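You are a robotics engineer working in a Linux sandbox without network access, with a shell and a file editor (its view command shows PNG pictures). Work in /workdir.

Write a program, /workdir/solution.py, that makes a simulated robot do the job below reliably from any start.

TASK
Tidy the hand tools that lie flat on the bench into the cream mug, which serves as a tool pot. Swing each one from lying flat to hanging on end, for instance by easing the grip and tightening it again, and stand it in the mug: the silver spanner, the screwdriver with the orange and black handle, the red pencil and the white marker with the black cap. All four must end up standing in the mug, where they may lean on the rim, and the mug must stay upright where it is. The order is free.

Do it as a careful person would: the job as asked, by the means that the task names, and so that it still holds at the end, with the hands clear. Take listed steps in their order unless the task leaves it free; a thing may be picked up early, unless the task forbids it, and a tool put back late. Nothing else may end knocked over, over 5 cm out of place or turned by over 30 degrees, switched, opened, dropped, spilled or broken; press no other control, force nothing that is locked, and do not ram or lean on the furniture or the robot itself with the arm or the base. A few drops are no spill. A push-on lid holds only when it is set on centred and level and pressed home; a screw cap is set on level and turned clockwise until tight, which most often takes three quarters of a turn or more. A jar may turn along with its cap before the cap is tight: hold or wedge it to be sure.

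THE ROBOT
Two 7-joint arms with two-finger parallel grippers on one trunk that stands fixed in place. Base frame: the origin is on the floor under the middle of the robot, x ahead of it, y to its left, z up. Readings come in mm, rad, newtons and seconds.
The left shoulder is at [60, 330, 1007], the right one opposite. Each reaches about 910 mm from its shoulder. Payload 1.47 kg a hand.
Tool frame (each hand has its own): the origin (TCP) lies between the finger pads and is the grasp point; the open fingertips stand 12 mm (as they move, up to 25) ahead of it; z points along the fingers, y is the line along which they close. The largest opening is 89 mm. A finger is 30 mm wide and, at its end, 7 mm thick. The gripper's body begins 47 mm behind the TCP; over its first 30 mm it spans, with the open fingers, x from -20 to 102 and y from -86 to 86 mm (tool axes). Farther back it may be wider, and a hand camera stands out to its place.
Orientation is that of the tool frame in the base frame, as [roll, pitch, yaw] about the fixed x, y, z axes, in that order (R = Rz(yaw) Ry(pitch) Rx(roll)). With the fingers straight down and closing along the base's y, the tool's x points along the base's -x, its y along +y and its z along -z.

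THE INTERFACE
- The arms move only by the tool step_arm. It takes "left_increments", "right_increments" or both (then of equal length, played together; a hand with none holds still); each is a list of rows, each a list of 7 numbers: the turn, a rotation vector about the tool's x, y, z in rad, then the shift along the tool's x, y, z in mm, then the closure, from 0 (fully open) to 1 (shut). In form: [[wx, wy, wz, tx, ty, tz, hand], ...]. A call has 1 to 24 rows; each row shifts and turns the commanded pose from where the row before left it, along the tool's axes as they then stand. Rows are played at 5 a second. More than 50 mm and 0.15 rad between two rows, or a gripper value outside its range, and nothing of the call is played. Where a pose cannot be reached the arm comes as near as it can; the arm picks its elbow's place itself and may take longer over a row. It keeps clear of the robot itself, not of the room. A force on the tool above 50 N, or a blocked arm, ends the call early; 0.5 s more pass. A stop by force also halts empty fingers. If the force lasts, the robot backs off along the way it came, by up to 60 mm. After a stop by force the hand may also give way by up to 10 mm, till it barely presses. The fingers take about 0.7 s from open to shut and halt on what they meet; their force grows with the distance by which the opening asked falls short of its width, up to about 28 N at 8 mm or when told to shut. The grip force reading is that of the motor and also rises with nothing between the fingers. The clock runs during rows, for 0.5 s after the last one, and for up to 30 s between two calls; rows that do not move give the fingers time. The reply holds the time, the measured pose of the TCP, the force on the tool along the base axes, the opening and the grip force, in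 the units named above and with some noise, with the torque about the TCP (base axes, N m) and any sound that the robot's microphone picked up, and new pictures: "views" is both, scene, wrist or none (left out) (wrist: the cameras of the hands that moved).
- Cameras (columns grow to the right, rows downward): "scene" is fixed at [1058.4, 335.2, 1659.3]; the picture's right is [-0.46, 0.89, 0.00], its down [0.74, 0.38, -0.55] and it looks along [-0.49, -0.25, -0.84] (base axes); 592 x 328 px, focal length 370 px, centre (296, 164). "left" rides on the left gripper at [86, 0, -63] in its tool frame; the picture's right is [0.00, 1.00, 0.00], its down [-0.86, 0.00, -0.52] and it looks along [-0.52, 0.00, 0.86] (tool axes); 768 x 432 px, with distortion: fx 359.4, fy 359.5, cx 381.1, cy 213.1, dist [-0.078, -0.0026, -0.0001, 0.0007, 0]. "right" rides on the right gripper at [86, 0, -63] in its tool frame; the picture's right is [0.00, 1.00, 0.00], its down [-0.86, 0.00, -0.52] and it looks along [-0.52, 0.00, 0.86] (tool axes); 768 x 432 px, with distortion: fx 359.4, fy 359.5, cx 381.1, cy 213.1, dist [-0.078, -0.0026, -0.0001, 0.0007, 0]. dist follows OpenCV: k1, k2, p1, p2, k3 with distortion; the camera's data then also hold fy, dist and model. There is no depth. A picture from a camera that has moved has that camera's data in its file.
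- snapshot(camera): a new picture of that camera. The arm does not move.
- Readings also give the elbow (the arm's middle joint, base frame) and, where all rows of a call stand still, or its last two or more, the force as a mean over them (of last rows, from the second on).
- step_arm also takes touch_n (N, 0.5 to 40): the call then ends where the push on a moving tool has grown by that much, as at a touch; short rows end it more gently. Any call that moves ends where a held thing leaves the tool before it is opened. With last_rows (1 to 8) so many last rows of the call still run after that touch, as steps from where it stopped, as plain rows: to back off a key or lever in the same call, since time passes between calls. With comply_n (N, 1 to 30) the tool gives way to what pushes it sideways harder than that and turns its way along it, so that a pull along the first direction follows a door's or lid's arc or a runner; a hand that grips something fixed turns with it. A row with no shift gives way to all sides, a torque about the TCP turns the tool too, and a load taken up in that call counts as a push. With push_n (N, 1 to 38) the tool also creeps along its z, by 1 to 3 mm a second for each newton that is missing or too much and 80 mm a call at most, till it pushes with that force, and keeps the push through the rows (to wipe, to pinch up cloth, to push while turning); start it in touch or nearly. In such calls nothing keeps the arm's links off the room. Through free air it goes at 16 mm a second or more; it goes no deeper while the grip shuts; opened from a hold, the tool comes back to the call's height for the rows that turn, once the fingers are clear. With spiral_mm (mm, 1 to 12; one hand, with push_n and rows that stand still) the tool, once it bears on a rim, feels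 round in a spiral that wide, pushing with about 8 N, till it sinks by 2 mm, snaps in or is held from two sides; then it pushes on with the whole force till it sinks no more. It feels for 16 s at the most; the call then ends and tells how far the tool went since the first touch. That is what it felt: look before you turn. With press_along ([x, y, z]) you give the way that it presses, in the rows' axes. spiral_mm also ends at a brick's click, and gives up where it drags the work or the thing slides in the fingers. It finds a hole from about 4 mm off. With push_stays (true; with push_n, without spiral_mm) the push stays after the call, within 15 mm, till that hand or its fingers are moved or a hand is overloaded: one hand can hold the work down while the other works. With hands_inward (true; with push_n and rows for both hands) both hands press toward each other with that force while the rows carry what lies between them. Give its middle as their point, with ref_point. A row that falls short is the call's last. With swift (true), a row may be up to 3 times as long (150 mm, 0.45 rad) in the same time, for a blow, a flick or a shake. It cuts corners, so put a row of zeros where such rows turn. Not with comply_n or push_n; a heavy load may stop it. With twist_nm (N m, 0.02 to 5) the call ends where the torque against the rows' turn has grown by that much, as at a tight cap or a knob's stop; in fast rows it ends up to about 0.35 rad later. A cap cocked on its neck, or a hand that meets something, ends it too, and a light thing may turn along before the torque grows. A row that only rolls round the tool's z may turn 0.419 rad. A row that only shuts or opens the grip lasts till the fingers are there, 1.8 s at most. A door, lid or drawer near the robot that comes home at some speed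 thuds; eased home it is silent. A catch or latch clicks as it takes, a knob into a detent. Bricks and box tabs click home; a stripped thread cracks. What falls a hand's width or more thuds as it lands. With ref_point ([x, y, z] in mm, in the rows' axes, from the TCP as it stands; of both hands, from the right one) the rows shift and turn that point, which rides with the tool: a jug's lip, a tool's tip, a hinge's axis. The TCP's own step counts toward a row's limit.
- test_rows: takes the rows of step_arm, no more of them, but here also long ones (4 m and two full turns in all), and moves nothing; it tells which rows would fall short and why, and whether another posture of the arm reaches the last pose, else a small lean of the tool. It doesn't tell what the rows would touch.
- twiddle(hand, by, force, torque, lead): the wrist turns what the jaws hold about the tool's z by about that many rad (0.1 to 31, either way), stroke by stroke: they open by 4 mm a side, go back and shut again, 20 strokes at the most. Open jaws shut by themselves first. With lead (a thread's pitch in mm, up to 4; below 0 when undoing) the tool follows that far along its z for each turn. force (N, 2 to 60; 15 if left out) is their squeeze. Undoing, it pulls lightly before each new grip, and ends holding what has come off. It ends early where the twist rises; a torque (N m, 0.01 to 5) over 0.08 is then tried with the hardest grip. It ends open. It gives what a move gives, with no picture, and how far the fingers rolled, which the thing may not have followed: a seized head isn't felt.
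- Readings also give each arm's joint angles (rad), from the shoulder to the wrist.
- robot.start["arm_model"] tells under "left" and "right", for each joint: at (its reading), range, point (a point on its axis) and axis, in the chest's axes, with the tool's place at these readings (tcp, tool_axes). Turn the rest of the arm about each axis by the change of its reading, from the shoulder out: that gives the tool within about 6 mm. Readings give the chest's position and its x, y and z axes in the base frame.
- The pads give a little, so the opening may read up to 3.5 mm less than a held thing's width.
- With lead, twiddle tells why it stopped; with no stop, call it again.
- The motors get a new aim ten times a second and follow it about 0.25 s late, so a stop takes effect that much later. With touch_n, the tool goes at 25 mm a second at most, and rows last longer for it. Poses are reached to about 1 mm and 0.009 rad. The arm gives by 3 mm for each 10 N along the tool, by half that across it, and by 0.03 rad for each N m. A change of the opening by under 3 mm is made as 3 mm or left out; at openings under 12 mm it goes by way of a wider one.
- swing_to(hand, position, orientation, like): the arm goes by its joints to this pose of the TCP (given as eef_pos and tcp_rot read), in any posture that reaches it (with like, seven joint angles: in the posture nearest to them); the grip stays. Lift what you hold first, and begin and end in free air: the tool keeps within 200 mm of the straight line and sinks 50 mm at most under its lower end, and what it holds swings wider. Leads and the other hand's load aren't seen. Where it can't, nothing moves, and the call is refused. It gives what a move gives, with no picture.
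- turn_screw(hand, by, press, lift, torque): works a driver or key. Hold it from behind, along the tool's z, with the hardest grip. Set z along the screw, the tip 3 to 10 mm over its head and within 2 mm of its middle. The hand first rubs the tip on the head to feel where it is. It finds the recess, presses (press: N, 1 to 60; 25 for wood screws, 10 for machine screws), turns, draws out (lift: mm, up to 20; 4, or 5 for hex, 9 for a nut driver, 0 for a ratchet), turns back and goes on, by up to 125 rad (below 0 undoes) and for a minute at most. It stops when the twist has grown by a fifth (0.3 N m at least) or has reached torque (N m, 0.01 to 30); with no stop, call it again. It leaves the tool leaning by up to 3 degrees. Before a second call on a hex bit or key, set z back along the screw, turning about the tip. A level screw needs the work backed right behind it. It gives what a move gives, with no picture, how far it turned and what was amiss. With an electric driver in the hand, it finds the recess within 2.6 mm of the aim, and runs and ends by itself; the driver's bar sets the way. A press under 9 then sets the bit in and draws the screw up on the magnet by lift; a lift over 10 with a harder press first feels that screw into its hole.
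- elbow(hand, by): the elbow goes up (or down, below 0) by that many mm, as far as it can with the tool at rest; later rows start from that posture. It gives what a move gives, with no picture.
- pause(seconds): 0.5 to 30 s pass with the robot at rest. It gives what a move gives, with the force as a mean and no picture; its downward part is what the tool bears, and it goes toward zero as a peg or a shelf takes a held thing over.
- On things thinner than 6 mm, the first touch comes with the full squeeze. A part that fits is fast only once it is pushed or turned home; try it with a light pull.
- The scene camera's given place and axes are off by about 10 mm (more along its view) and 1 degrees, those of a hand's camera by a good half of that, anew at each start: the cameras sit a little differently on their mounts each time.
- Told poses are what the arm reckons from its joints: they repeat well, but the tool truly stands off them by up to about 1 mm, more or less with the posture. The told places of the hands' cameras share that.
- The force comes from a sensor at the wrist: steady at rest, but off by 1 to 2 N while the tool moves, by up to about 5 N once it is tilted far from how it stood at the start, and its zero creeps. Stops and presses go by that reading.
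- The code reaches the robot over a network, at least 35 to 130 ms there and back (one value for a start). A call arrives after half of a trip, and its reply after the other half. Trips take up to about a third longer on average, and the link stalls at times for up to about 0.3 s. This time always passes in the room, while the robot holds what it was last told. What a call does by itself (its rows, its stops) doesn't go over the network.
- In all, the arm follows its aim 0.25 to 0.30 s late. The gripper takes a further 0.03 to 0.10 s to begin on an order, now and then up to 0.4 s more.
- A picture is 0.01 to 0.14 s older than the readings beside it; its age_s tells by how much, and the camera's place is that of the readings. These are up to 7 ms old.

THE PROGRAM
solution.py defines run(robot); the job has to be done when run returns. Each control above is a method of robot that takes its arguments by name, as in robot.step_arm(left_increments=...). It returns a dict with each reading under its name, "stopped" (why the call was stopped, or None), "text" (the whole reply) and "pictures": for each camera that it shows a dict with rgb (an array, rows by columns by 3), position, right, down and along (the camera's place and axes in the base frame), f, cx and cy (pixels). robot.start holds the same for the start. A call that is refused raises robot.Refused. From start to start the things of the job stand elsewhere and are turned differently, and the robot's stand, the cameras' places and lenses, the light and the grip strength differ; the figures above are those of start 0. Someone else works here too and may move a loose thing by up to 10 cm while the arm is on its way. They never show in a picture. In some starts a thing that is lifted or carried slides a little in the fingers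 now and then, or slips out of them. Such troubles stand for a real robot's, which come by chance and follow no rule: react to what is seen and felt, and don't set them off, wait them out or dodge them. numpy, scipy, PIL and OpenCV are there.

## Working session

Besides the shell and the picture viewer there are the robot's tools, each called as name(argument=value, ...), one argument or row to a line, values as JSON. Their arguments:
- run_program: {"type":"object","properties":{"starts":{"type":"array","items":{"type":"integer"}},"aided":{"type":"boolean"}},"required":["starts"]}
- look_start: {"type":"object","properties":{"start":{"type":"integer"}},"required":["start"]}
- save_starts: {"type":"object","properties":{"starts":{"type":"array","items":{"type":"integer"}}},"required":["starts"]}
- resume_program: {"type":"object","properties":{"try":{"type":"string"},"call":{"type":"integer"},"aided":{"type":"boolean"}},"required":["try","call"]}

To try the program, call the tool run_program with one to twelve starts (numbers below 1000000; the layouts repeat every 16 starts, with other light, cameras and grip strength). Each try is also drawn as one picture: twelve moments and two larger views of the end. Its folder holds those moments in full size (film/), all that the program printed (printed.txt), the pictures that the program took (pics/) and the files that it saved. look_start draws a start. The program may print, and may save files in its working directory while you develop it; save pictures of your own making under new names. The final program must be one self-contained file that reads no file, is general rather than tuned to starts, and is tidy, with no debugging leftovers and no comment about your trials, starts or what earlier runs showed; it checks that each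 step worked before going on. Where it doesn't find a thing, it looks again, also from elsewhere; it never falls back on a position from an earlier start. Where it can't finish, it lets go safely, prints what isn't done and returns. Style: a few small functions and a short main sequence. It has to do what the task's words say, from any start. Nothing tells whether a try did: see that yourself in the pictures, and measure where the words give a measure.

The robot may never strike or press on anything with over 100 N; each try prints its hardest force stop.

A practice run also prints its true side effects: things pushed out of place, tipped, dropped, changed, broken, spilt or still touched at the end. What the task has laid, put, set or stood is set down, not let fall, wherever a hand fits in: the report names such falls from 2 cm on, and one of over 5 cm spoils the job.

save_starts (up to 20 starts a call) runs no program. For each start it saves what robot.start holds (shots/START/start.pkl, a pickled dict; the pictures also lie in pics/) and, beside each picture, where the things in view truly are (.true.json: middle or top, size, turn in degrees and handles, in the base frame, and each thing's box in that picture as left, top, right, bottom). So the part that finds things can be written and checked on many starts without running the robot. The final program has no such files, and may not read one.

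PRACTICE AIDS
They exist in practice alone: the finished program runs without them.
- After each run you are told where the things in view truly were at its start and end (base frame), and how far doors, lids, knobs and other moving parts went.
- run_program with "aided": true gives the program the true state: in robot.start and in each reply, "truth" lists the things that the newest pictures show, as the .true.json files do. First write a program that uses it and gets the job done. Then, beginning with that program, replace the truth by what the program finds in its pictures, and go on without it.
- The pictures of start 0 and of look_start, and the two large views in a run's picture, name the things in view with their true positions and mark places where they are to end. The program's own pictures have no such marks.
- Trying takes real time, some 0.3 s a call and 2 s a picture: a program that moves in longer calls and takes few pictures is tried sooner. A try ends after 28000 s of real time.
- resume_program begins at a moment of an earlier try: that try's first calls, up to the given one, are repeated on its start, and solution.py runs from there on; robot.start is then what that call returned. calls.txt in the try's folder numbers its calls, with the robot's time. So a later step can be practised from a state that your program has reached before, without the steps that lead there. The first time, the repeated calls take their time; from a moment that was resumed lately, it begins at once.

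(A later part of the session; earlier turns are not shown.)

View /workdir/tmp/all_left0.png

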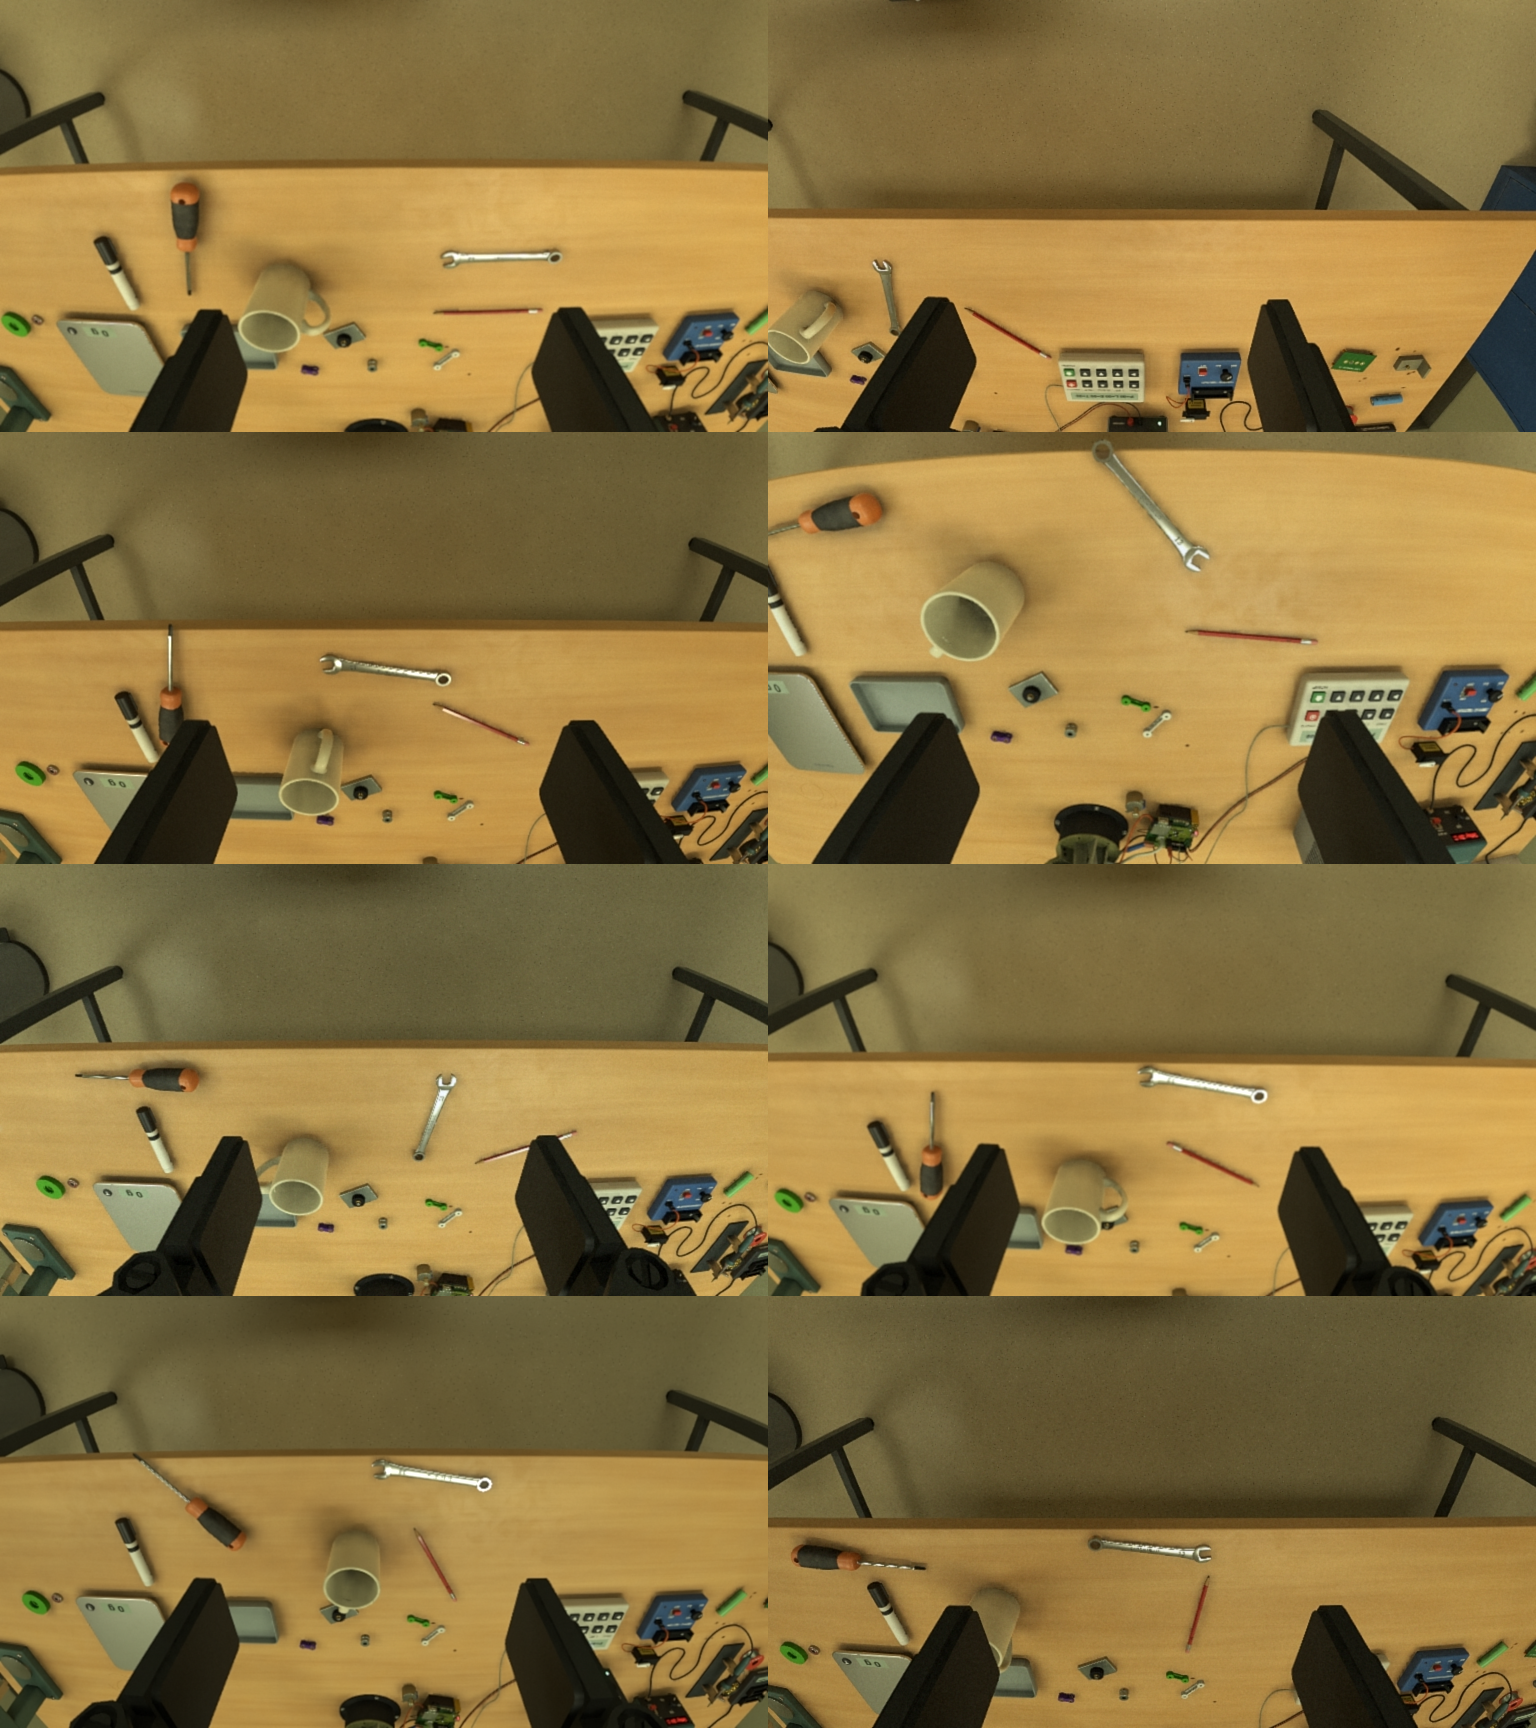

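View /workdir/tmp/all_right1.png

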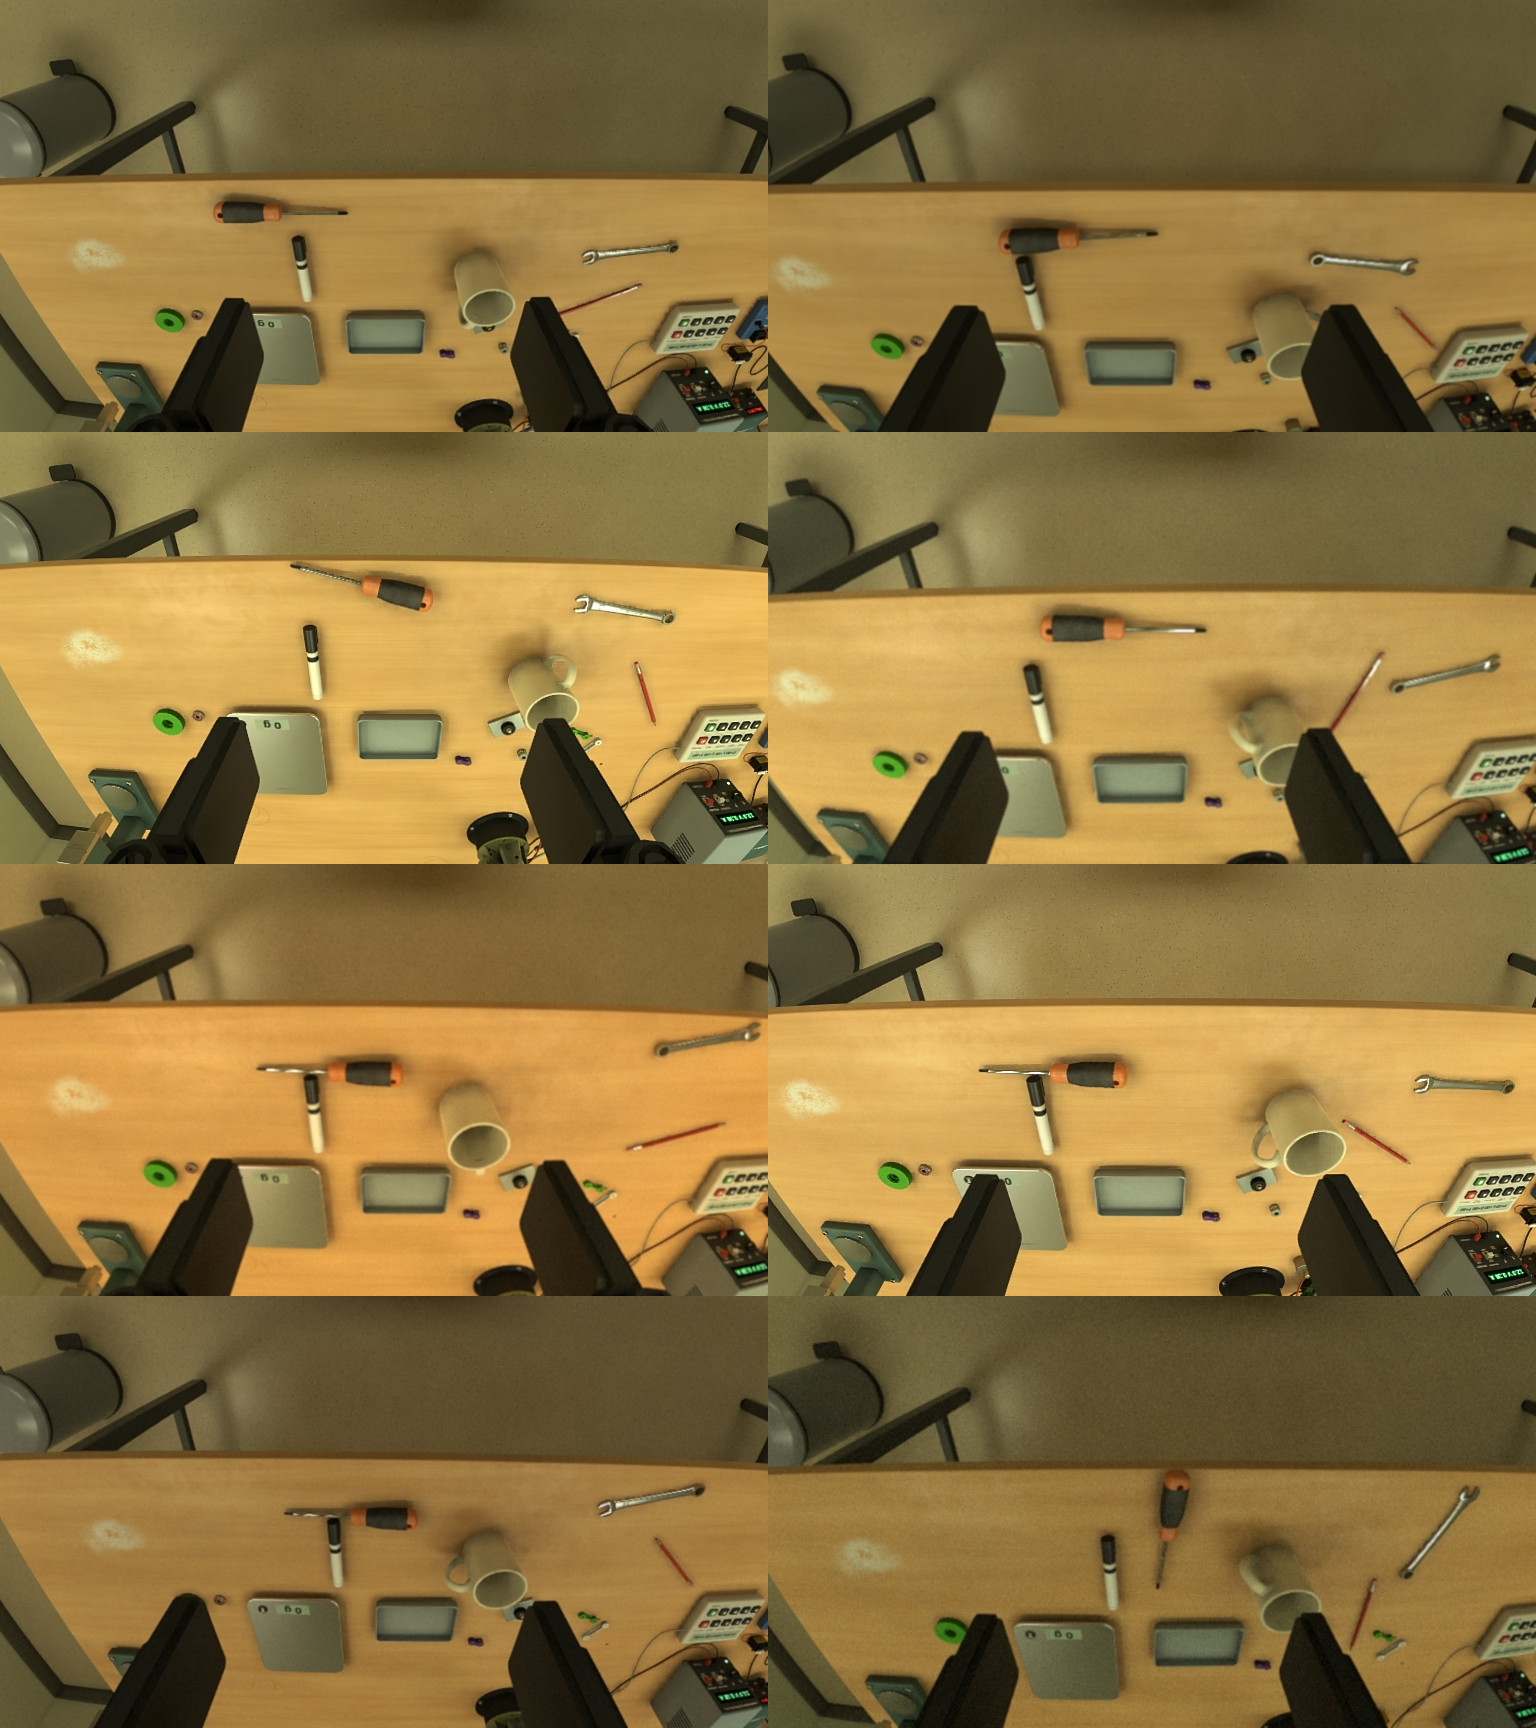

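```bash
mkdir -p /workdir/dev && cd /workdir && cat > dev/base.py <<'EOF'
import pickle
import numpy as np
import cv2
from scipy.spatial.transform import Rotation as Rot

UP = np.array([0., 0., 1.])

def unit(v):
    v = np.asarray(v, float); return v / np.linalg.norm(v)

def heading(a):
    return np.array([np.cos(a), np.sin(a), 0.])

def frame(x, z):
    z = unit(z); x = unit(np.asarray(x, float) - z * np.dot(x, z))
    return np.column_stack([x, np.cross(z, x), z])

def turn(axis, a):
    return Rot.from_rotvec(unit(axis) * a).as_matrix()

class Arm:
    def __init__(s, robot, name):
        s.robot, s.name = robot, name
        s.closure = 0.
        m = robot.start['arm_model'][name] if 'arm_model' in robot.start else None
        s.m = m
        s.take(robot.start)
    def take(s, r):
        n = s.name
        s.r = r
        s.p = np.array(r[n + '_eef_pos']); s.R = Rot.from_euler('xyz', r[n + '_tcp_rot']).as_matrix()
        s.q = np.array(r[n + '_joint angles']); s.width = r[n + '_width']; s.force = np.array(r[n + '_wrist_force'])
        return r
    def rows(s, p, R, step=30., ang=0.12):
        w = Rot.from_matrix(s.R.T @ R).as_rotvec()
        n = int(max(1, np.ceil(np.linalg.norm(p - s.p) / step), np.ceil(np.linalg.norm(w) / ang)))
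        out = []
        for i in range(n):
            Ri = s.R @ Rot.from_rotvec(w * i / n).as_matrix()
            out.append([*(w / n), *(Ri.T @ (p - s.p) / n), s.closure])
        return [[float(v) for v in r] for r in out]
    def play(s, rows, **kw):
        for i in range(0, len(rows), 24):
            r = s.take(s.robot.step_arm(**{s.name + '_increments': rows[i:i + 24]}, **kw))
            if r['stopped']: break
        return r
    def move(s, p, R=None, step=30., ang=0.12, **kw):
        return s.play(s.rows(np.array(p, float), s.R if R is None else R, step, ang), **kw)
    def grip(s, width, n=1):
        s.closure = float(np.clip(1 - width / 89., 0, 1))
        return s.play([[0.] * 6 + [s.closure]] * n)
    def snap(s):
        return s.robot.snapshot(camera=s.name)['pictures'][s.name]
    def log(s, t=''):
        print(t, s.name, 't', s.r['clock'], s.p, np.round(s.r[s.name + '_tcp_rot'], 3), 'w', s.width, 'ff', s.r[s.name + '_finger_force'], 'F', s.force, 'q', np.round(s.q, 2), s.r['stopped'])
EOF
cat > dev/e1.py <<'EOF'
def run(robot):
    L, Rr = Arm(robot, 'left'), Arm(robot, 'right')
    down = frame([-1, 0, 0], -UP)
    r = L.move([540, 260, 850], down); L.log('over'); print(r['text']); print(r.keys())
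    for w in [89, 60, 45, 35, 25, 15, 8, 0]:
        L.grip(w, 2); L.log('grip %d' % w)
        L.move([540, 260, 785])
        r = L.move([540, 260, 755], step=2, touch_n=3); L.log('touch')
        if w == 89: print(r['text'])
        r = L.play([[0.] * 6 + [L.closure]] * 3); L.log('still')
        L.move([540, 260, 800]); L.log('up')
    L.move([560, 200, 950])
    # right hand watches
    z = turn([1, 0, 0], np.radians(45)) @ -UP
    Rw = frame([0, 1, -1], [0, 1, -0.0001]) 
    t = robot.test_rows(right_increments=Rr.rows(np.array([560, -100, 950.]), frame([0, -1, 0], [0, 0.87, -0.5]), 300, 1))
    print(t['text'])
    r = Rr.take(robot.swing_to(hand='right', position=[560, -60, 1000], orientation=Rot.from_matrix(frame([0, -1, 0], [0, 0.87, -0.5])).as_euler('xyz').tolist()))
    Rr.log('swing'); print(r['text'])
    pics = []
    for yaw in [0, 90]:
        L.take(r) if yaw == 0 else None
        L.move([560, 200, 930], turn(UP, np.radians(-yaw)) @ down); L.log('yaw')
        for w in [89, 40, 15]:
            L.grip(w, 2)
            s = robot.snapshot(camera='right')
            pics.append((s['pictures']['right'], L.p, L.R, L.width))
    print(s.keys(), s['text'])
    pickle.dump(pics, open('e1.pkl', 'wb'))
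EOF
cat dev/base.py dev/e1.py > solution.py
```

```text
(no output)
```

run_program(
  starts=[0],
  aided=true,
)

```text
start 0: the program ran to its end; ended at 76 s after 58 calls; force stops 0; side effects: none; picture: runs/002_start0/film.png
truly, at the start (base frame, mm): spanner middle [638.0, 392.0, 754.0], turned -88.0 degrees; mug middle [688.0, 95.0, 797.0], turned 77.0 degrees; cross screwdriver middle [612.0, -47.0, 765.0], turned -16.0 degrees; pencil middle [747.0, 392.0, 754.0], turned -89.0 degrees; whiteboard marker middle [677.0, -176.0, 759.0], turned -90.0 degrees; black marker cap middle [620.0, -176.0, 759.0], turned -90.0 degrees
truly, at the end (base frame, mm): spanner middle [638.0, 392.0, 754.0], turned -88.0 degrees; mug middle [688.0, 95.0, 797.0], turned 77.0 degrees; cross screwdriver middle [612.0, -47.0, 765.0], turned -16.0 degrees; pencil middle [747.0, 392.0, 754.0], turned -89.0 degrees; whiteboard marker middle [677.0, -176.0, 759.0], turned -90.0 degrees; black marker cap middle [620.0, -176.0, 759.0], turned -90.0 degrees; thumb nut middle [800.0, 160.0, 764.0], turned -63.0 degrees; clamp plate middle [800.0, 160.0, 762.0], turned -63.0 degrees; short printed finger link middle [825.0, 305.0, 754.0], turned -114.0 degrees; toothed pulley middle [875.0, 205.0, 758.0], turned -90.0 degrees; parts tray middle [825.0, -35.0, 760.0], turned -90.0 degrees; long printed finger link middle [865.0, 335.0, 754.0], turned -38.0 degrees; small purple finger knuckle middle [892.0, 92.0, 756.0], turned -102.0 degrees; parts scale tare button middle [789.0, -315.0, 769.0], slid to -0.0 (shut 0.0, open 2.0); parts scale middle [875.0, -260.0, 759.0], turned -90.0 degrees
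truly, parts that move: home key slides from 0 (shut) to 2 (open) mm: -0 at the start, -0 to -0 on the way, -0 at the end; tilt down key slides from 0 (shut) to 2 (open) mm: -0 at the start, -0 to -0 on the way, -0 at the end; shutter key slides from 0 (shut) to 2 (open) mm: -0 at the start, -0 to -0 on the way, -0 at the end; parts scale tare button slides from 0 (shut) to 2 (open) mm: -0 at the start, -0 to -0 on the way, -0 at the end
ked; the commanded pose now lies on the row's line, as far along as the tool got
still left t 48.7 [540.3 259.9 774.8] [ 3.141  0.    -3.141] w 7.9 ff 0.1 F [-0.2 -0.4  0.5] q [ 2.31 -0.66 -2.13  2.13 -0.81  0.8  -2.44] None
up left t 49.6 [540.  260.5 799.2] [ 3.141e+00  2.000e-03 -3.140e+00] w 7.9 ff 0.2 F [-0.3  0.1  0.1] q [ 2.26 -0.62 -2.06  2.13 -0.76  0.85 -2.47] None
grip 0 left t 50.8 [540.2 260.  799.4] [ 3.141e+00  2.000e-03 -3.141e+00] w 0.0 ff 22.4 F [-0.4 -0.2  0.2] q [ 2.26 -0.62 -2.06  2.13 -0.76  0.85 -2.47] None
touch left t 53.9 [539.5 260.  774.2] [ 3.141  0.    -3.141] w 0.0 ff 22.9 F [-0.3  0.2  0.6] q [ 2.3  -0.67 -2.12  2.13 -0.83  0.81 -2.43] stopped in row 8 (left hand): the force on the tool changed by as much as was asked; the commanded pose now lies on the row's line, as far along as the tool got
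still left t 55.1 [539.5 260.  774.2] [ 3.141  0.    -3.141] w 0.0 ff 22.5 F [-0.4  0.1  0.5] q [ 2.3  -0.67 -2.12  2.13 -0.83  0.81 -2.43] None
up left t 56.0 [540.2 260.1 799.7] [ 3.141e+00  2.000e-03 -3.141e+00] w 0.0 ff 22.5 F [-0.4 -0.1 -0.2] q [ 2.25 -0.64 -2.04  2.13 -0.78  0.86 -2.46] None
right hand would fall short: row 2 (row 2: joint 2, 7 at its end (1 is at the shoulder); short by 60.0 mm and 0.489 rad; another posture of the arm reaches the last pose)
swing right t 62.8 [ 560.5  -59.9 1000.2] [ 3.135  1.051 -1.579] w 88.8 ff 0.0 F [ 0.  -0.5 -1.2] q [ 0.19  0.21 -0.03  1.96  1.21  1.16  1.1 ] None
clock: 62.8
left_eef_pos: [559.8, 199.4, 950.0]
left_tcp_rot: [3.141, 0.002, -3.141]
left_wrist_force: [-0.2, 0.0, -0.1]
left_torque: [0.0, -0.04, 0.0]
left_width: 0.0
left_finger_force: 22.5
left_joint angles: [2.269, -0.503, -1.815, 1.859, -0.525, 1.201, -2.515]
left_elbow: [196.9, 413.8, 1258.0]
right_eef_pos: [560.5, -59.9, 1000.2]
right_tcp_rot: [3.135, 1.051, -1.579]
right_wrist_force: [0.0, -0.5, -1.2]
right_torque: [0.22, -0.03, 0.02]
right_width: 88.8
right_finger_force: 0.0
right_joint angles: [0.194, 0.211, -0.028, 1.96, 1.21, 1.164, 1.096]
right_elbow: [171.0, -310.0, 1281.9]
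chest position: [0.1, 0.1, 1006.9]
chest axes: [[1.0, 0.0, 0.0], [0.0, 1.0, 0.0], [0.0, 0.0, 1.0]]
yaw left t 63.7 [559.8 199.2 929.8] [ 3.141  0.    -3.141] w 0.0 ff 22.1 F [-0.5  0.   0.1] q [ 2.28 -0.53 -1.84  1.89 -0.56  1.16 -2.49] None
yaw left t 71.2 [560.4 200.7 930.1] [-3.14   0.     2.161] w 15.1 ff 0.0 F [0.8 0.  0.3] q [ 2.41 -1.64 -1.08  1.8  -1.53  2.07 -3.06] None
dict_keys(['stopped', 'text', 'taken', 'truth', 'pictures']) taken
```

```bash
cd /workdir; ls runs/002_start0 runs/002_start0/pics; grep -E "^(still|touch|grip|over|yaw)" runs/002_start0/printed.txt | cut -c1-150; grep -A25 "^over" runs/002_start0/printed.txt | tail -10 | cut -c1-300; tail -5 runs/002_start0/calls.txt | cut -c1-200
```

```text
runs/002_start0:
calls.txt
e1.pkl
film
film.png
pics
printed.txt
solution.py

runs/002_start0/pics:
000_left.json
000_left.png
000_right.json
000_right.png
000_scene.json
000_scene.png
056_right.json
056_right.png
058_right.json
058_right.png
061_right.json
061_right.png
064_right.json
064_right.png
067_right.json
067_right.png
069_right.json
069_right.png
over left t 2.6 [540.  260.8 850.7] [-3.142e+00 -2.000e-03 -3.142e+00] w 88.8 ff 0.0 F [ 0.2 -0.1  0.6] q [ 2.22 -0.46 -2.    2.12 -0.54  0.9  -2.61] 
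grip 89 left t 3.7 [540.  260.9 850.3] [ 3.141e+00  2.000e-03 -3.141e+00] w 88.8 ff 0.0 F [-0.2  0.2  0.3] q [ 2.22 -0.46 -2.    2.12 -0.54  0.89 -2.6
touch left t 8.2 [539.4 260.5 762. ] [ 3.141  0.    -3.141] w 88.8 ff 0.0 F [-0.1 -0.2  0.1] q [ 2.4  -0.63 -2.23  2.14 -0.76  0.74 -2.47] stopped in 
still left t 9.5 [539.4 260.6 762.1] [ 3.141e+00  2.000e-03 -3.141e+00] w 88.8 ff 0.1 F [-0.1 -0.3 -0.1] q [ 2.4  -0.63 -2.23  2.14 -0.76  0.74 -2.47]
grip 60 left t 12.0 [540.3 260.1 799.2] [ 3.141e+00  2.000e-03 -3.141e+00] w 60.0 ff 0.0 F [-0.3 -0.5  0.1] q [ 2.31 -0.56 -2.13  2.14 -0.68  0.8  -2.
touch left t 15.4 [540.4 259.7 771. ] [ 3.141e+00  2.000e-03 -3.141e+00] w 60.0 ff 0.0 F [ 0.1  0.1 -0.1] q [ 2.37 -0.62 -2.2   2.14 -0.75  0.76 -2.48
still left t 16.7 [540.3 259.5 771. ] [ 3.141e+00  2.000e-03 -3.141e+00] w 60.0 ff 0.0 F [ 0.1 -0.1 -0.1] q [ 2.37 -0.62 -2.2   2.14 -0.75  0.76 -2.48
grip 45 left t 18.8 [539.4 260.4 799.8] [ 3.14   0.004 -3.141] w 44.9 ff 0.0 F [-0.6 -0.1 -0.1] q [ 2.3  -0.56 -2.12  2.14 -0.69  0.81 -2.52] None
touch left t 21.9 [540.4 259.9 773.4] [ 3.141e+00  2.000e-03 -3.141e+00] w 44.9 ff 0.1 F [-0.2  0.1  0.3] q [ 2.37 -0.62 -2.19  2.14 -0.75  0.76 -2.48
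still left t 23.1 [540.4 259.9 773.5] [ 3.141e+00  2.000e-03 -3.141e+00] w 44.9 ff 0.1 F [-0.1  0.   0. ] q [ 2.37 -0.62 -2.19  2.14 -0.75  0.76 -2.48
grip 35 left t 25.2 [539.1 260.6 800. ] [ 3.14   0.004 -3.141] w 34.8 ff 0.1 F [-0.2 -0.1  0.1] q [ 2.3  -0.56 -2.11  2.14 -0.69  0.81 -2.51] None
touch left t 28.2 [540.  260.4 774.6] [ 3.141e+00  2.000e-03 -3.141e+00] w 34.8 ff 0.1 F [-0.3  0.1  0.9] q [ 2.35 -0.62 -2.17  2.14 -0.76  0.77 -2.47
still left t 29.4 [540.  260.4 774.6] [ 3.14   0.004 -3.141] w 34.8 ff 0.0 F [-0.4  0.   0.7] q [ 2.35 -0.62 -2.17  2.14 -0.76  0.77 -2.47] None
grip 25 left t 31.6 [540.2 259.4 799.3] [ 3.141  0.004 -3.141] w 24.8 ff 0.2 F [ 0.  -0.1 -0.1] q [ 2.29 -0.58 -2.1   2.14 -0.71  0.82 -2.5 ] None
touch left t 34.5 [540.3 260.8 775.2] [ 3.141e+00  2.000e-03 -3.141e+00] w 24.8 ff 0.1 F [-0.3  0.2  0.3] q [ 2.33 -0.64 -2.16  2.13 -0.78  0.78 -2.46
still left t 35.8 [540.2 260.9 775.2] [ 3.141  0.004 -3.141] w 24.8 ff 0.2 F [-0.3  0.1  0.2] q [ 2.33 -0.64 -2.16  2.14 -0.78  0.78 -2.46] None
grip 15 left t 37.9 [539.1 259.5 799.8] [ 3.14   0.004 -3.141] w 14.8 ff 0.0 F [ 0.   0.  -0.4] q [ 2.28 -0.59 -2.08  2.14 -0.73  0.83 -2.49] None
touch left t 40.8 [541.  260.  775.1] [ 3.141  0.    -3.141] w 14.8 ff 0.1 F [-0.1  0.   0. ] q [ 2.33 -0.65 -2.14  2.13 -0.79  0.8  -2.45] stopped in
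still left t 42.2 [540.9 260.  775.1] [ 3.141  0.    -3.141] w 14.8 ff 0.1 F [-0.1  0.1  0.2] q [ 2.33 -0.65 -2.14  2.13 -0.8   0.8  -2.45] None
grip 8 left t 44.5 [539.6 260.4 799.9] [ 3.141  0.    -3.141] w 7.9 ff 0.0 F [-0.4  0.1  0.3] q [ 2.26 -0.61 -2.07  2.13 -0.74  0.84 -2.48] None
touch left t 47.5 [540.3 259.9 774.8] [ 3.141  0.    -3.141] w 7.9 ff 0.1 F [-0.2 -0.3  0.8] q [ 2.31 -0.66 -2.13  2.13 -0.81  0.8  -2.44] stopped in 
still left t 48.7 [540.3 259.9 774.8] [ 3.141  0.    -3.141] w 7.9 ff 0.1 F [-0.2 -0.4  0.5] q [ 2.31 -0.66 -2.13  2.13 -0.81  0.8  -2.44] None
grip 0 left t 50.8 [540.2 260.  799.4] [ 3.141e+00  2.000e-03 -3.141e+00] w 0.0 ff 22.4 F [-0.4 -0.2  0.2] q [ 2.26 -0.62 -2.06  2.13 -0.76  0.85 -2.4
touch left t 53.9 [539.5 260.  774.2] [ 3.141  0.    -3.141] w 0.0 ff 22.9 F [-0.3  0.2  0.6] q [ 2.3  -0.67 -2.12  2.13 -0.83  0.81 -2.43] stopped in
still left t 55.1 [539.5 260.  774.2] [ 3.141  0.    -3.141] w 0.0 ff 22.5 F [-0.4  0.1  0.5] q [ 2.3  -0.67 -2.12  2.13 -0.83  0.81 -2.43] None
yaw left t 63.7 [559.8 199.2 929.8] [ 3.141  0.    -3.141] w 0.0 ff 22.1 F [-0.5  0.   0.1] q [ 2.28 -0.53 -1.84  1.89 -0.56  1.16 -2.49] None
yaw left t 71.2 [560.4 200.7 930.1] [-3.14   0.     2.161] w 15.1 ff 0.0 F [0.8 0.  0.3] q [ 2.41 -1.64 -1.08  1.8  -1.53  2.07 -3.06] None
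right_joint angles: [0.628, -0.18, 0.059, 1.916, 0.01, 1.403, -2.457]
right_elbow: [56.9, -328.0, 1304.8]
left joints allow a turn about the tool's z of: [0.698, -5.934]
chest position: [0.1, -0.0, 1006.9]
chest axes: [[1.0, -0.0001, 0.0], [0.0001, 1.0, 0.0], [0.0, 0.0, 1.0]]
dict_keys(['stopped', 'text', 'clock', 'left_eef_pos', 'left_tcp_rot', 'left_wrist_force', 'left_torque', 'left_width', 'left_finger_force', 'left_joint angles', 'left_elbow', 'right_eef_pos', 'right_tcp_rot', 'right_wrist_force', 'right_torque', 'right_width', 'right_finger_force', 'right_joint ang
grip 89 left t 3.7 [540.  260.9 850.3] [ 3.141e+00  2.000e-03 -3.141e+00] w 88.8 ff 0.0 F [-0.2  0.2  0.3] q [ 2.22 -0.46 -2.    2.12 -0.54  0.89 -2.61] None
touch left t 8.2 [539.4 260.5 762. ] [ 3.141  0.    -3.141] w 88.8 ff 0.0 F [-0.1 -0.2  0.1] q [ 2.4  -0.63 -2.23  2.14 -0.76  0.74 -2.47] stopped in row 13 (left hand): the force on the tool changed by as much as was asked; the commanded pose now lies on the row's line, as far along as the tool got
clock: 8.2
left_eef_pos: [539.4, 260.5, 762.0]
54 73.0 s snapshot
55 74.5 s step_arm
56 74.6 s snapshot
57 76.0 s step_arm
58 76.2 s snapshot
```

```bash
cd /workdir; python3 -c "
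import cv2,numpy as np
ims=[cv2.imread(f'runs/002_start0/pics/{n}_right.png')[:, 130:640] for n in ['056','058','061','064','067','069']]
cv2.imwrite('tmp/a.png',np.vstack([np.hstack(ims[:3]),np.hstack(ims[3:])]))"
```

```text
(no output)
```

View /workdir/tmp/a.png

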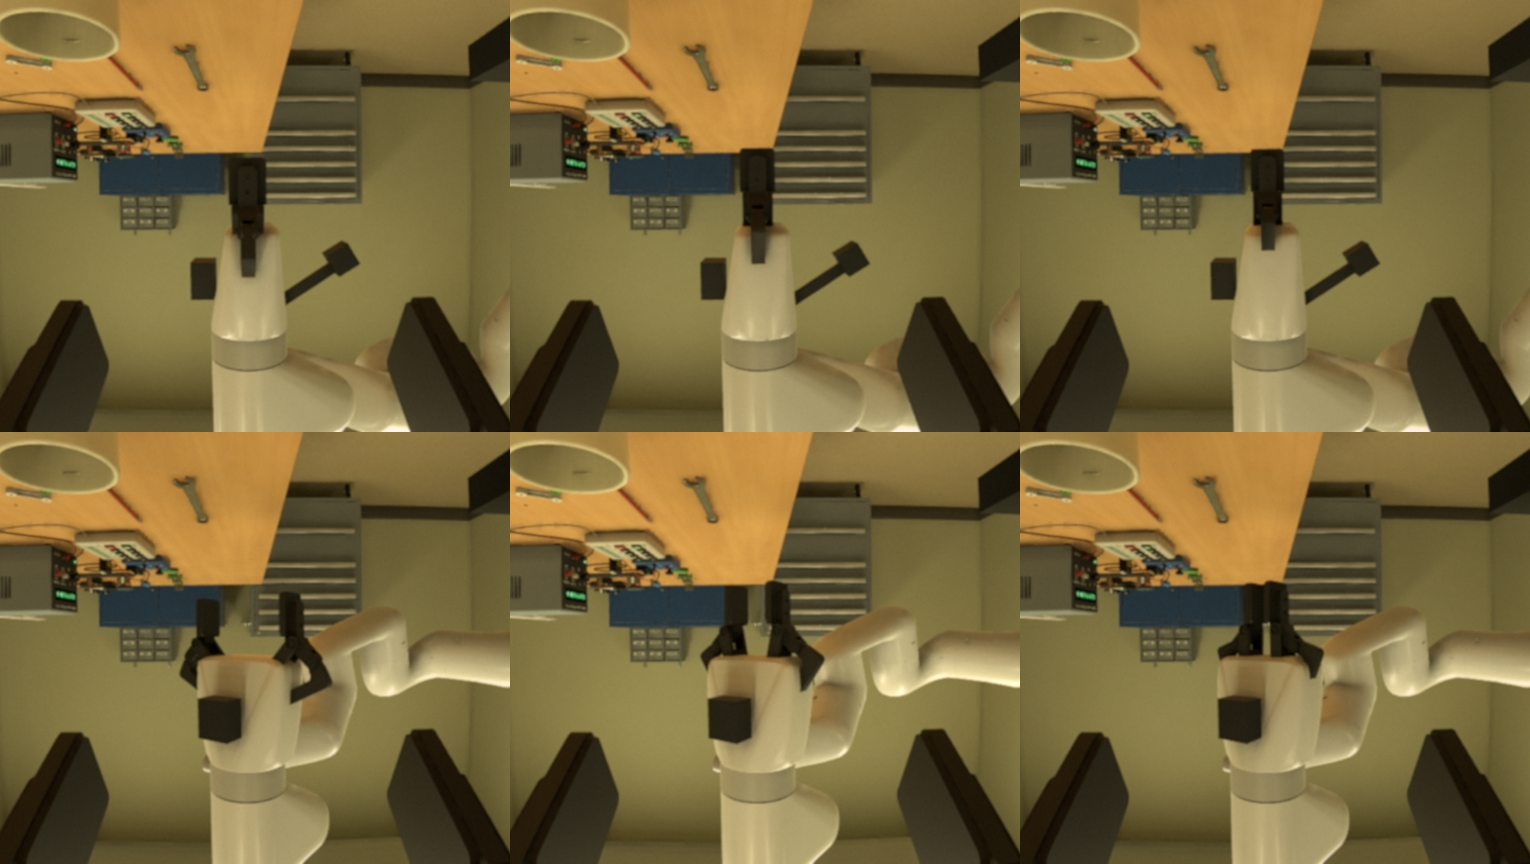

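```bash
cd /workdir; cat > dev/cam.py <<'EOF'
import numpy as np, cv2
def project(pic, P):
    d = np.asarray(P, float) - pic['position']
    z = d @ pic['along']; x = d @ pic['right'] / z; y = d @ pic['down'] / z
    k = pic.get('dist', np.zeros(5)); r2 = x * x + y * y
    g = 1 + r2 * (k[0] + r2 * (k[1] + r2 * k[4]))
    xd = x * g + 2 * k[2] * x * y + k[3] * (r2 + 2 * x * x); yd = y * g + k[2] * (r2 + 2 * y * y) + 2 * k[3] * x * y
    return np.stack([pic['cx'] + pic['f'] * xd, pic['cy'] + pic.get('fy', pic['f']) * yd], -1)
EOF
python3 -c "
import sys; sys.path.insert(0,'dev')
from cam import *
import pickle,glob,json
P=pickle.load(open('runs/002_start0/e1.pkl','rb'))
out=[]
for i,ax in [(1,0),(4,1),(5,1)]:
    pic,p,R,w=P[i]
    u,v=np.meshgrid(np.arange(-120,120,.5),np.arange(-200,40,.5))
    if ax==0: W=p+u[...,None]*R[:,0]+v[...,None]*R[:,2]
    else: W=p+u[...,None]*R[:,1]+v[...,None]*R[:,2]
    m=project(pic,W).astype('float32')
    im=cv2.remap(pic['rgb'][...,::-1],m[...,0],m[...,1],cv2.INTER_CUBIC)
    im=(255*(im/255.)**.6).astype('uint8')
    for k in range(0,480,40):
        im[k,::3]=(0,0,255); im[::3,k]=(0,0,255)
    im[400,:]=(255,0,0); im[:,240]=(255,0,0)
    out.append(im)
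cv2.imwrite('tmp/a.png',np.hstack(out))
for i in range(16):
    d=pickle.load(open(f'shots/{i}/start.pkl','rb'))
    from scipy.spatial.transform import Rotation as Rot
    for h in ['left','right']:
        pic=d['pictures'][h]; R=Rot.from_euler('xyz',d[h+'_tcp_rot']).as_matrix()
        print(i,h,np.round(R.T@(pic['position']-d[h+'_eef_pos']),1),np.round(R.T@pic['along'],3),pic['f'],pic['cx'],pic['cy'],pic['dist'][:2],end=' | ' if h=='left' else '\n')
"
```

```text
0 left [ 86.1  -1.  -64.5] [-0.518 -0.001  0.856] 359.4 381.1 213.1 [-0.078  -0.0026] | 0 right [ 85.4  -0.2 -63.6] [-0.518 -0.001  0.855] 359.4 381.1 213.1 [-0.078  -0.0026]
1 left [ 85.7  -1.  -64.2] [-0.516 -0.001  0.856] 359.4 381.1 213.1 [-0.078  -0.0026] | 1 right [ 85.4   0.1 -63.7] [-0.517 -0.001  0.856] 359.4 381.1 213.1 [-0.078  -0.0026]
2 left [ 86.5  -1.  -64.2] [-0.517  0.     0.856] 359.4 381.1 213.1 [-0.078  -0.0026] | 2 right [ 83.3  -0.5 -60.1] [-0.518  0.001  0.855] 359.4 381.1 213.1 [-0.078  -0.0026]
3 left [ 86.8  -0.  -64. ] [-0.517  0.001  0.856] 359.4 381.1 213.1 [-0.078  -0.0026] | 3 right [ 86.6  -0.4 -63.3] [-0.518 -0.001  0.855] 359.4 381.1 213.1 [-0.078  -0.0026]
4 left [ 85.   -0.4 -64.4] [-0.518 -0.001  0.856] 359.4 381.1 213.1 [-0.078  -0.0026] | 4 right [ 85.6   0.4 -63.6] [-0.517 -0.     0.856] 359.4 381.1 213.1 [-0.078  -0.0026]
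5 left [ 86.7  -0.1 -64.3] [-0.516  0.     0.856] 359.4 381.1 213.1 [-0.078  -0.0026] | 5 right [ 86.2  -0.5 -63.6] [-0.517 -0.     0.856] 359.4 381.1 213.1 [-0.078  -0.0026]
6 left [ 87.   -0.4 -64.1] [-0.517  0.001  0.856] 359.4 381.1 213.1 [-0.078  -0.0026] | 6 right [ 86.   -0.5 -63.6] [-0.516 -0.     0.857] 359.4 381.1 213.1 [-0.078  -0.0026]
7 left [ 85.3   0.3 -64.5] [-0.516 -0.001  0.856] 359.4 381.1 213.1 [-0.078  -0.0026] | 7 right [ 85.8   0.7 -63.8] [-0.516 -0.     0.857] 359.4 381.1 213.1 [-0.078  -0.0026]
8 left [ 85.4  -0.3 -64.3] [-0.517 -0.     0.856] 359.4 381.1 213.1 [-0.078  -0.0026] | 8 right [ 85.6   0.5 -63.7] [-0.516  0.     0.856] 359.4 381.1 213.1 [-0.078  -0.0026]
9 left [ 85.2   0.4 -64.5] [-0.517  0.     0.856] 359.4 381.1 213.1 [-0.078  -0.0026] | 9 right [ 86.3   0.8 -63.6] [-0.517 -0.001  0.856] 359.4 381.1 213.1 [-0.078  -0.0026]
10 left [ 87.    0.2 -64. ] [-0.516  0.001  0.857] 359.4 381.1 213.1 [-0.078  -0.0026] | 10 right [ 86.4  -0.9 -63.6] [-0.515  0.002  0.857] 359.4 381.1 213.1 [-0.078  -0.0026]
11 left [ 85.8  -0.9 -63.9] [-0.516 -0.002  0.856] 359.4 381.1 213.1 [-0.078  -0.0026] | 11 right [ 85.5  -0.  -63.4] [-0.516 -0.002  0.857] 359.4 381.1 213.1 [-0.078  -0.0026]
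12 left [ 85.3  -0.6 -64.3] [-0.516  0.001  0.857] 359.4 381.1 213.1 [-0.078  -0.0026] | 12 right [ 85.6   0.3 -63.2] [-0.517 -0.001  0.856] 359.4 381.1 213.1 [-0.078  -0.0026]
13 left [ 85.5   0.5 -63.7] [-0.516 -0.     0.857] 359.4 381.1 213.1 [-0.078  -0.0026] | 13 right [ 85.9   0.7 -63.2] [-0.517  0.001  0.856] 359.4 381.1 213.1 [-0.078  -0.0026]
14 left [ 85.8  -1.  -63.9] [-0.518  0.001  0.856] 359.4 381.1 213.1 [-0.078  -0.0026] | 14 right [ 85.6   0.1 -63.6] [-0.518  0.002  0.855] 359.4 381.1 213.1 [-0.078  -0.0026]
15 left [ 86.4  -1.  -64. ] [-0.518  0.001  0.856] 359.4 381.1 213.1 [-0.078  -0.0026] | 15 right [ 85.6  -0.6 -63.6] [-0.518  0.001  0.856] 359.4 381.1 213.1 [-0.078  -0.0026]
```

View /workdir/tmp/a.png

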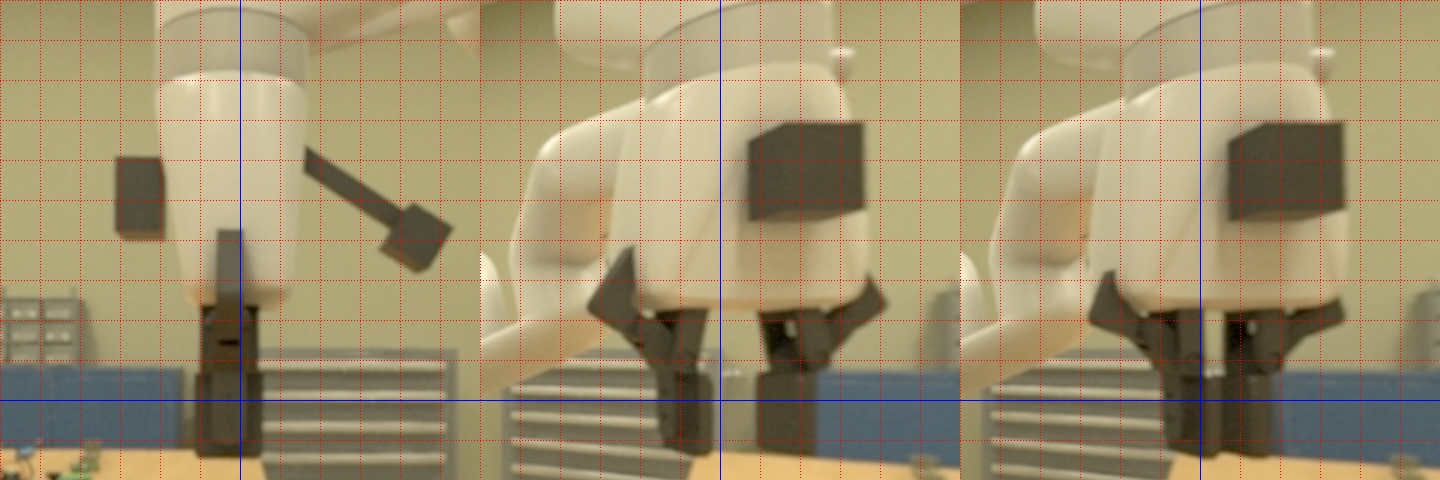

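```bash
cd /workdir && cat >> dev/base.py <<'EOF'

def wrap(a):
    return (a + np.pi) % (2 * np.pi) - np.pi

def attitude(a, tilt):
    h = heading(a)
    return frame(h * np.cos(tilt) + UP * np.sin(tilt), h * np.sin(tilt) - UP * np.cos(tilt))

SH = {'left': np.array([60, 330, 1007.]), 'right': np.array([60, -330, 1007.])}
def bearing(v): return np.arctan2(v[1], v[0])

def rows_through(p0, R0, poses, closure, step=35., ang=0.13):
    out = []
    for p, R in poses:
        w = Rot.from_matrix(R0.T @ R).as_rotvec()
        n = int(max(1, np.ceil(np.linalg.norm(p - p0) / step), np.ceil(np.linalg.norm(w) / ang)))
        for i in range(n):
            Ri = R0 @ Rot.from_rotvec(w * i / n).as_matrix()
            out.append([float(v) for v in (*(w / n), *(Ri.T @ (p - p0) / n), closure)])
        p0, R0 = p, R
    return out

def sweep(arm, p, a, tilt):
    """poses to (p, a, tilt), turning the way that the wrist allows"""
    p = np.array(p, float)
    a0 = bearing(np.cross(UP, arm.R[:, 1]))
    t0 = np.arctan2(arm.R[:, 2] @ heading(a0), -arm.R[2, 2])
    b0, b1 = bearing(arm.p - SH[arm.name]), bearing(p - SH[arm.name])
    psi0 = -arm.q[6] + wrap(a0 - b0 + arm.q[6])
    psi1 = wrap(a - b1)
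    da = (psi1 + b1) - (psi0 + b0)
    n = int(max(1, np.ceil(np.hypot(da, tilt - t0) / 0.125), np.ceil(np.linalg.norm(p - arm.p) / 34)))
    return [(arm.p + (p - arm.p) * s, attitude(a0 + da * s, t0 + (tilt - t0) * s)) for s in np.arange(1, n + 1) / n]

def go(arm, p, a, tilt):
    r = arm.play(rows_through(arm.p, arm.R, sweep(arm, p, a, tilt), arm.closure))
    e = np.linalg.norm(arm.p - p); ea = Rot.from_matrix(arm.R.T @ attitude(a, tilt)).magnitude()
    if e > 3 or ea > .03: print('SHORT', e, ea, r['text'][:300])
    return r
EOF
cat > dev/e2.py <<'EOF'
def truth(robot, T):
    r = robot.snapshot(camera='scene')
    for t in r['truth']: T[t['name']] = t
    return T
def show(T, names):
    for n in names:
        t = T[n]; print('   ', n, t['centre'], 'yaw', t['yaw'], 'tilt', t['tilt'], t['foot_top_z'])
def run(robot):
    A = {n: Arm(robot, n) for n in ['left', 'right']}
    T = {t['name']: t for t in robot.start['truth']}
    mug = np.array(T['mug']['centre']) - 19 * heading(np.radians(T['mug']['yaw'])); mug[2] = 750
    print('mug', mug)
    for n, a in A.items():
        s = 1 if n == 'left' else -1
        go(a, [400, 330 * s, 1050], -0.3 * s, 0.5); a.log('park')
    jobs = [('whiteboard marker', 'right', 100, 14), ('pencil', 'left', -80, 14), ('spanner', 'left', -20, 10), ('cross screwdriver', 'right', 40, 3)]
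    done = []
    for name, hand, az, e in jobs:
        arm = A[hand]; other = A['left' if hand == 'right' else 'right']; s = 1 if hand == 'left' else -1
        t = T[name]; c = np.array(t['centre']); u = heading(np.radians(t['yaw']))
        if name == 'whiteboard marker':
            u = unit(c - T['black marker cap']['centre']); top = c + 56 * u; length, back, w, zc, rad = 133, 11, 17, 9, 9.5
        elif name == 'pencil':
            if u[0] > 0: u = -u
            top = c + 86 * u; length, back, w, zc, rad = 172, 22, 8, 4, 4
        elif name == 'spanner':
            u = -u; top = c + 87 * u; length, back, w, zc, rad = 174, 45, 14, 4, 3
        else:
            u = -u; top = c + 102 * u; length, back, w, zc, rad = 204, 35, 34, 15.5, 4
        g = top - back * u; g[2] = 750
        arm.grip(w + 18)
        go(arm, g + UP * 150, bearing(u), 0); arm.log('above ' + name)
        arm.snap()
        arm.move(g + UP * 32, attitude(bearing(u), 0))
        arm.move(g + UP * 20, attitude(bearing(u), 0), step=2, touch_n=3); arm.log('touch')
        arm.move(arm.p + UP * 1.0)
        arm.grip(0); arm.log('shut')
        foot = arm.R.T @ (top - length * u - arm.p); foot[2] = arm.p[2] - 750 - zc; print('foot', foot)
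        arm.move(arm.p + UP * 130); arm.log('lift')
        b = bearing(mug - SH[hand]) - s * 0.25
        go(arm, mug - heading(b) * 120 + UP * 290, b, 0); arm.log('turned')
        go(arm, arm.p, b, np.pi / 2); arm.log('swung')
        bo = b + s * np.pi / 2
        go(other, mug - heading(bo) * 230 + UP * 240, bo, np.radians(95)); other.log('watch')
        lean = heading(np.radians(az)); F = mug + e * lean + UP * 7
        def pose(beta, h):
            x = UP * np.cos(beta) + lean * np.sin(beta)
            R = np.column_stack([x, np.cross(unit(heading(b) - x * (x @ heading(b))), x), unit(heading(b) - x * (x @ heading(b)))])
            return F + UP * h - R @ foot, R
        beta = np.arctan2(34 - e - rad - 3, 88)
        arm.move(*pose(beta / 2, 130)); arm.log('over'); other.snap()
        show(truth(robot, T), [name])
        arm.move(*pose(beta / 2, 60), step=10, touch_n=4); arm.log('in')
        arm.move(*pose(beta, 12), step=10, touch_n=4); arm.log('in')
        arm.move(*pose(beta, -10), step=2, touch_n=2); arm.log('floor'); print('foot at', arm.p + arm.R @ foot - mug)
        other.snap()
        show(truth(robot, T), [name])
        arm.grip(w + 12, 3); arm.log('open')
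        arm.move(arm.p - arm.R[:, 2] * 40 + UP * 10, step=10)
        arm.move(arm.p - heading(b) * 50 + UP * 100)
        done.append(name)
        other.snap()
        show(truth(robot, T), done + ['mug'])
        go(other, [400, -330 * s, 1050], 0.3 * s, 0.5)
        arm.grip(89)
        go(arm, mug - heading(b) * 20 + UP * 270, b, np.radians(25)); arm.snap()
        go(arm, [400, 330 * s, 1050], -0.3 * s, 0.5)
EOF
cat dev/base.py dev/e2.py > solution.py
```

```text
(no output)
```

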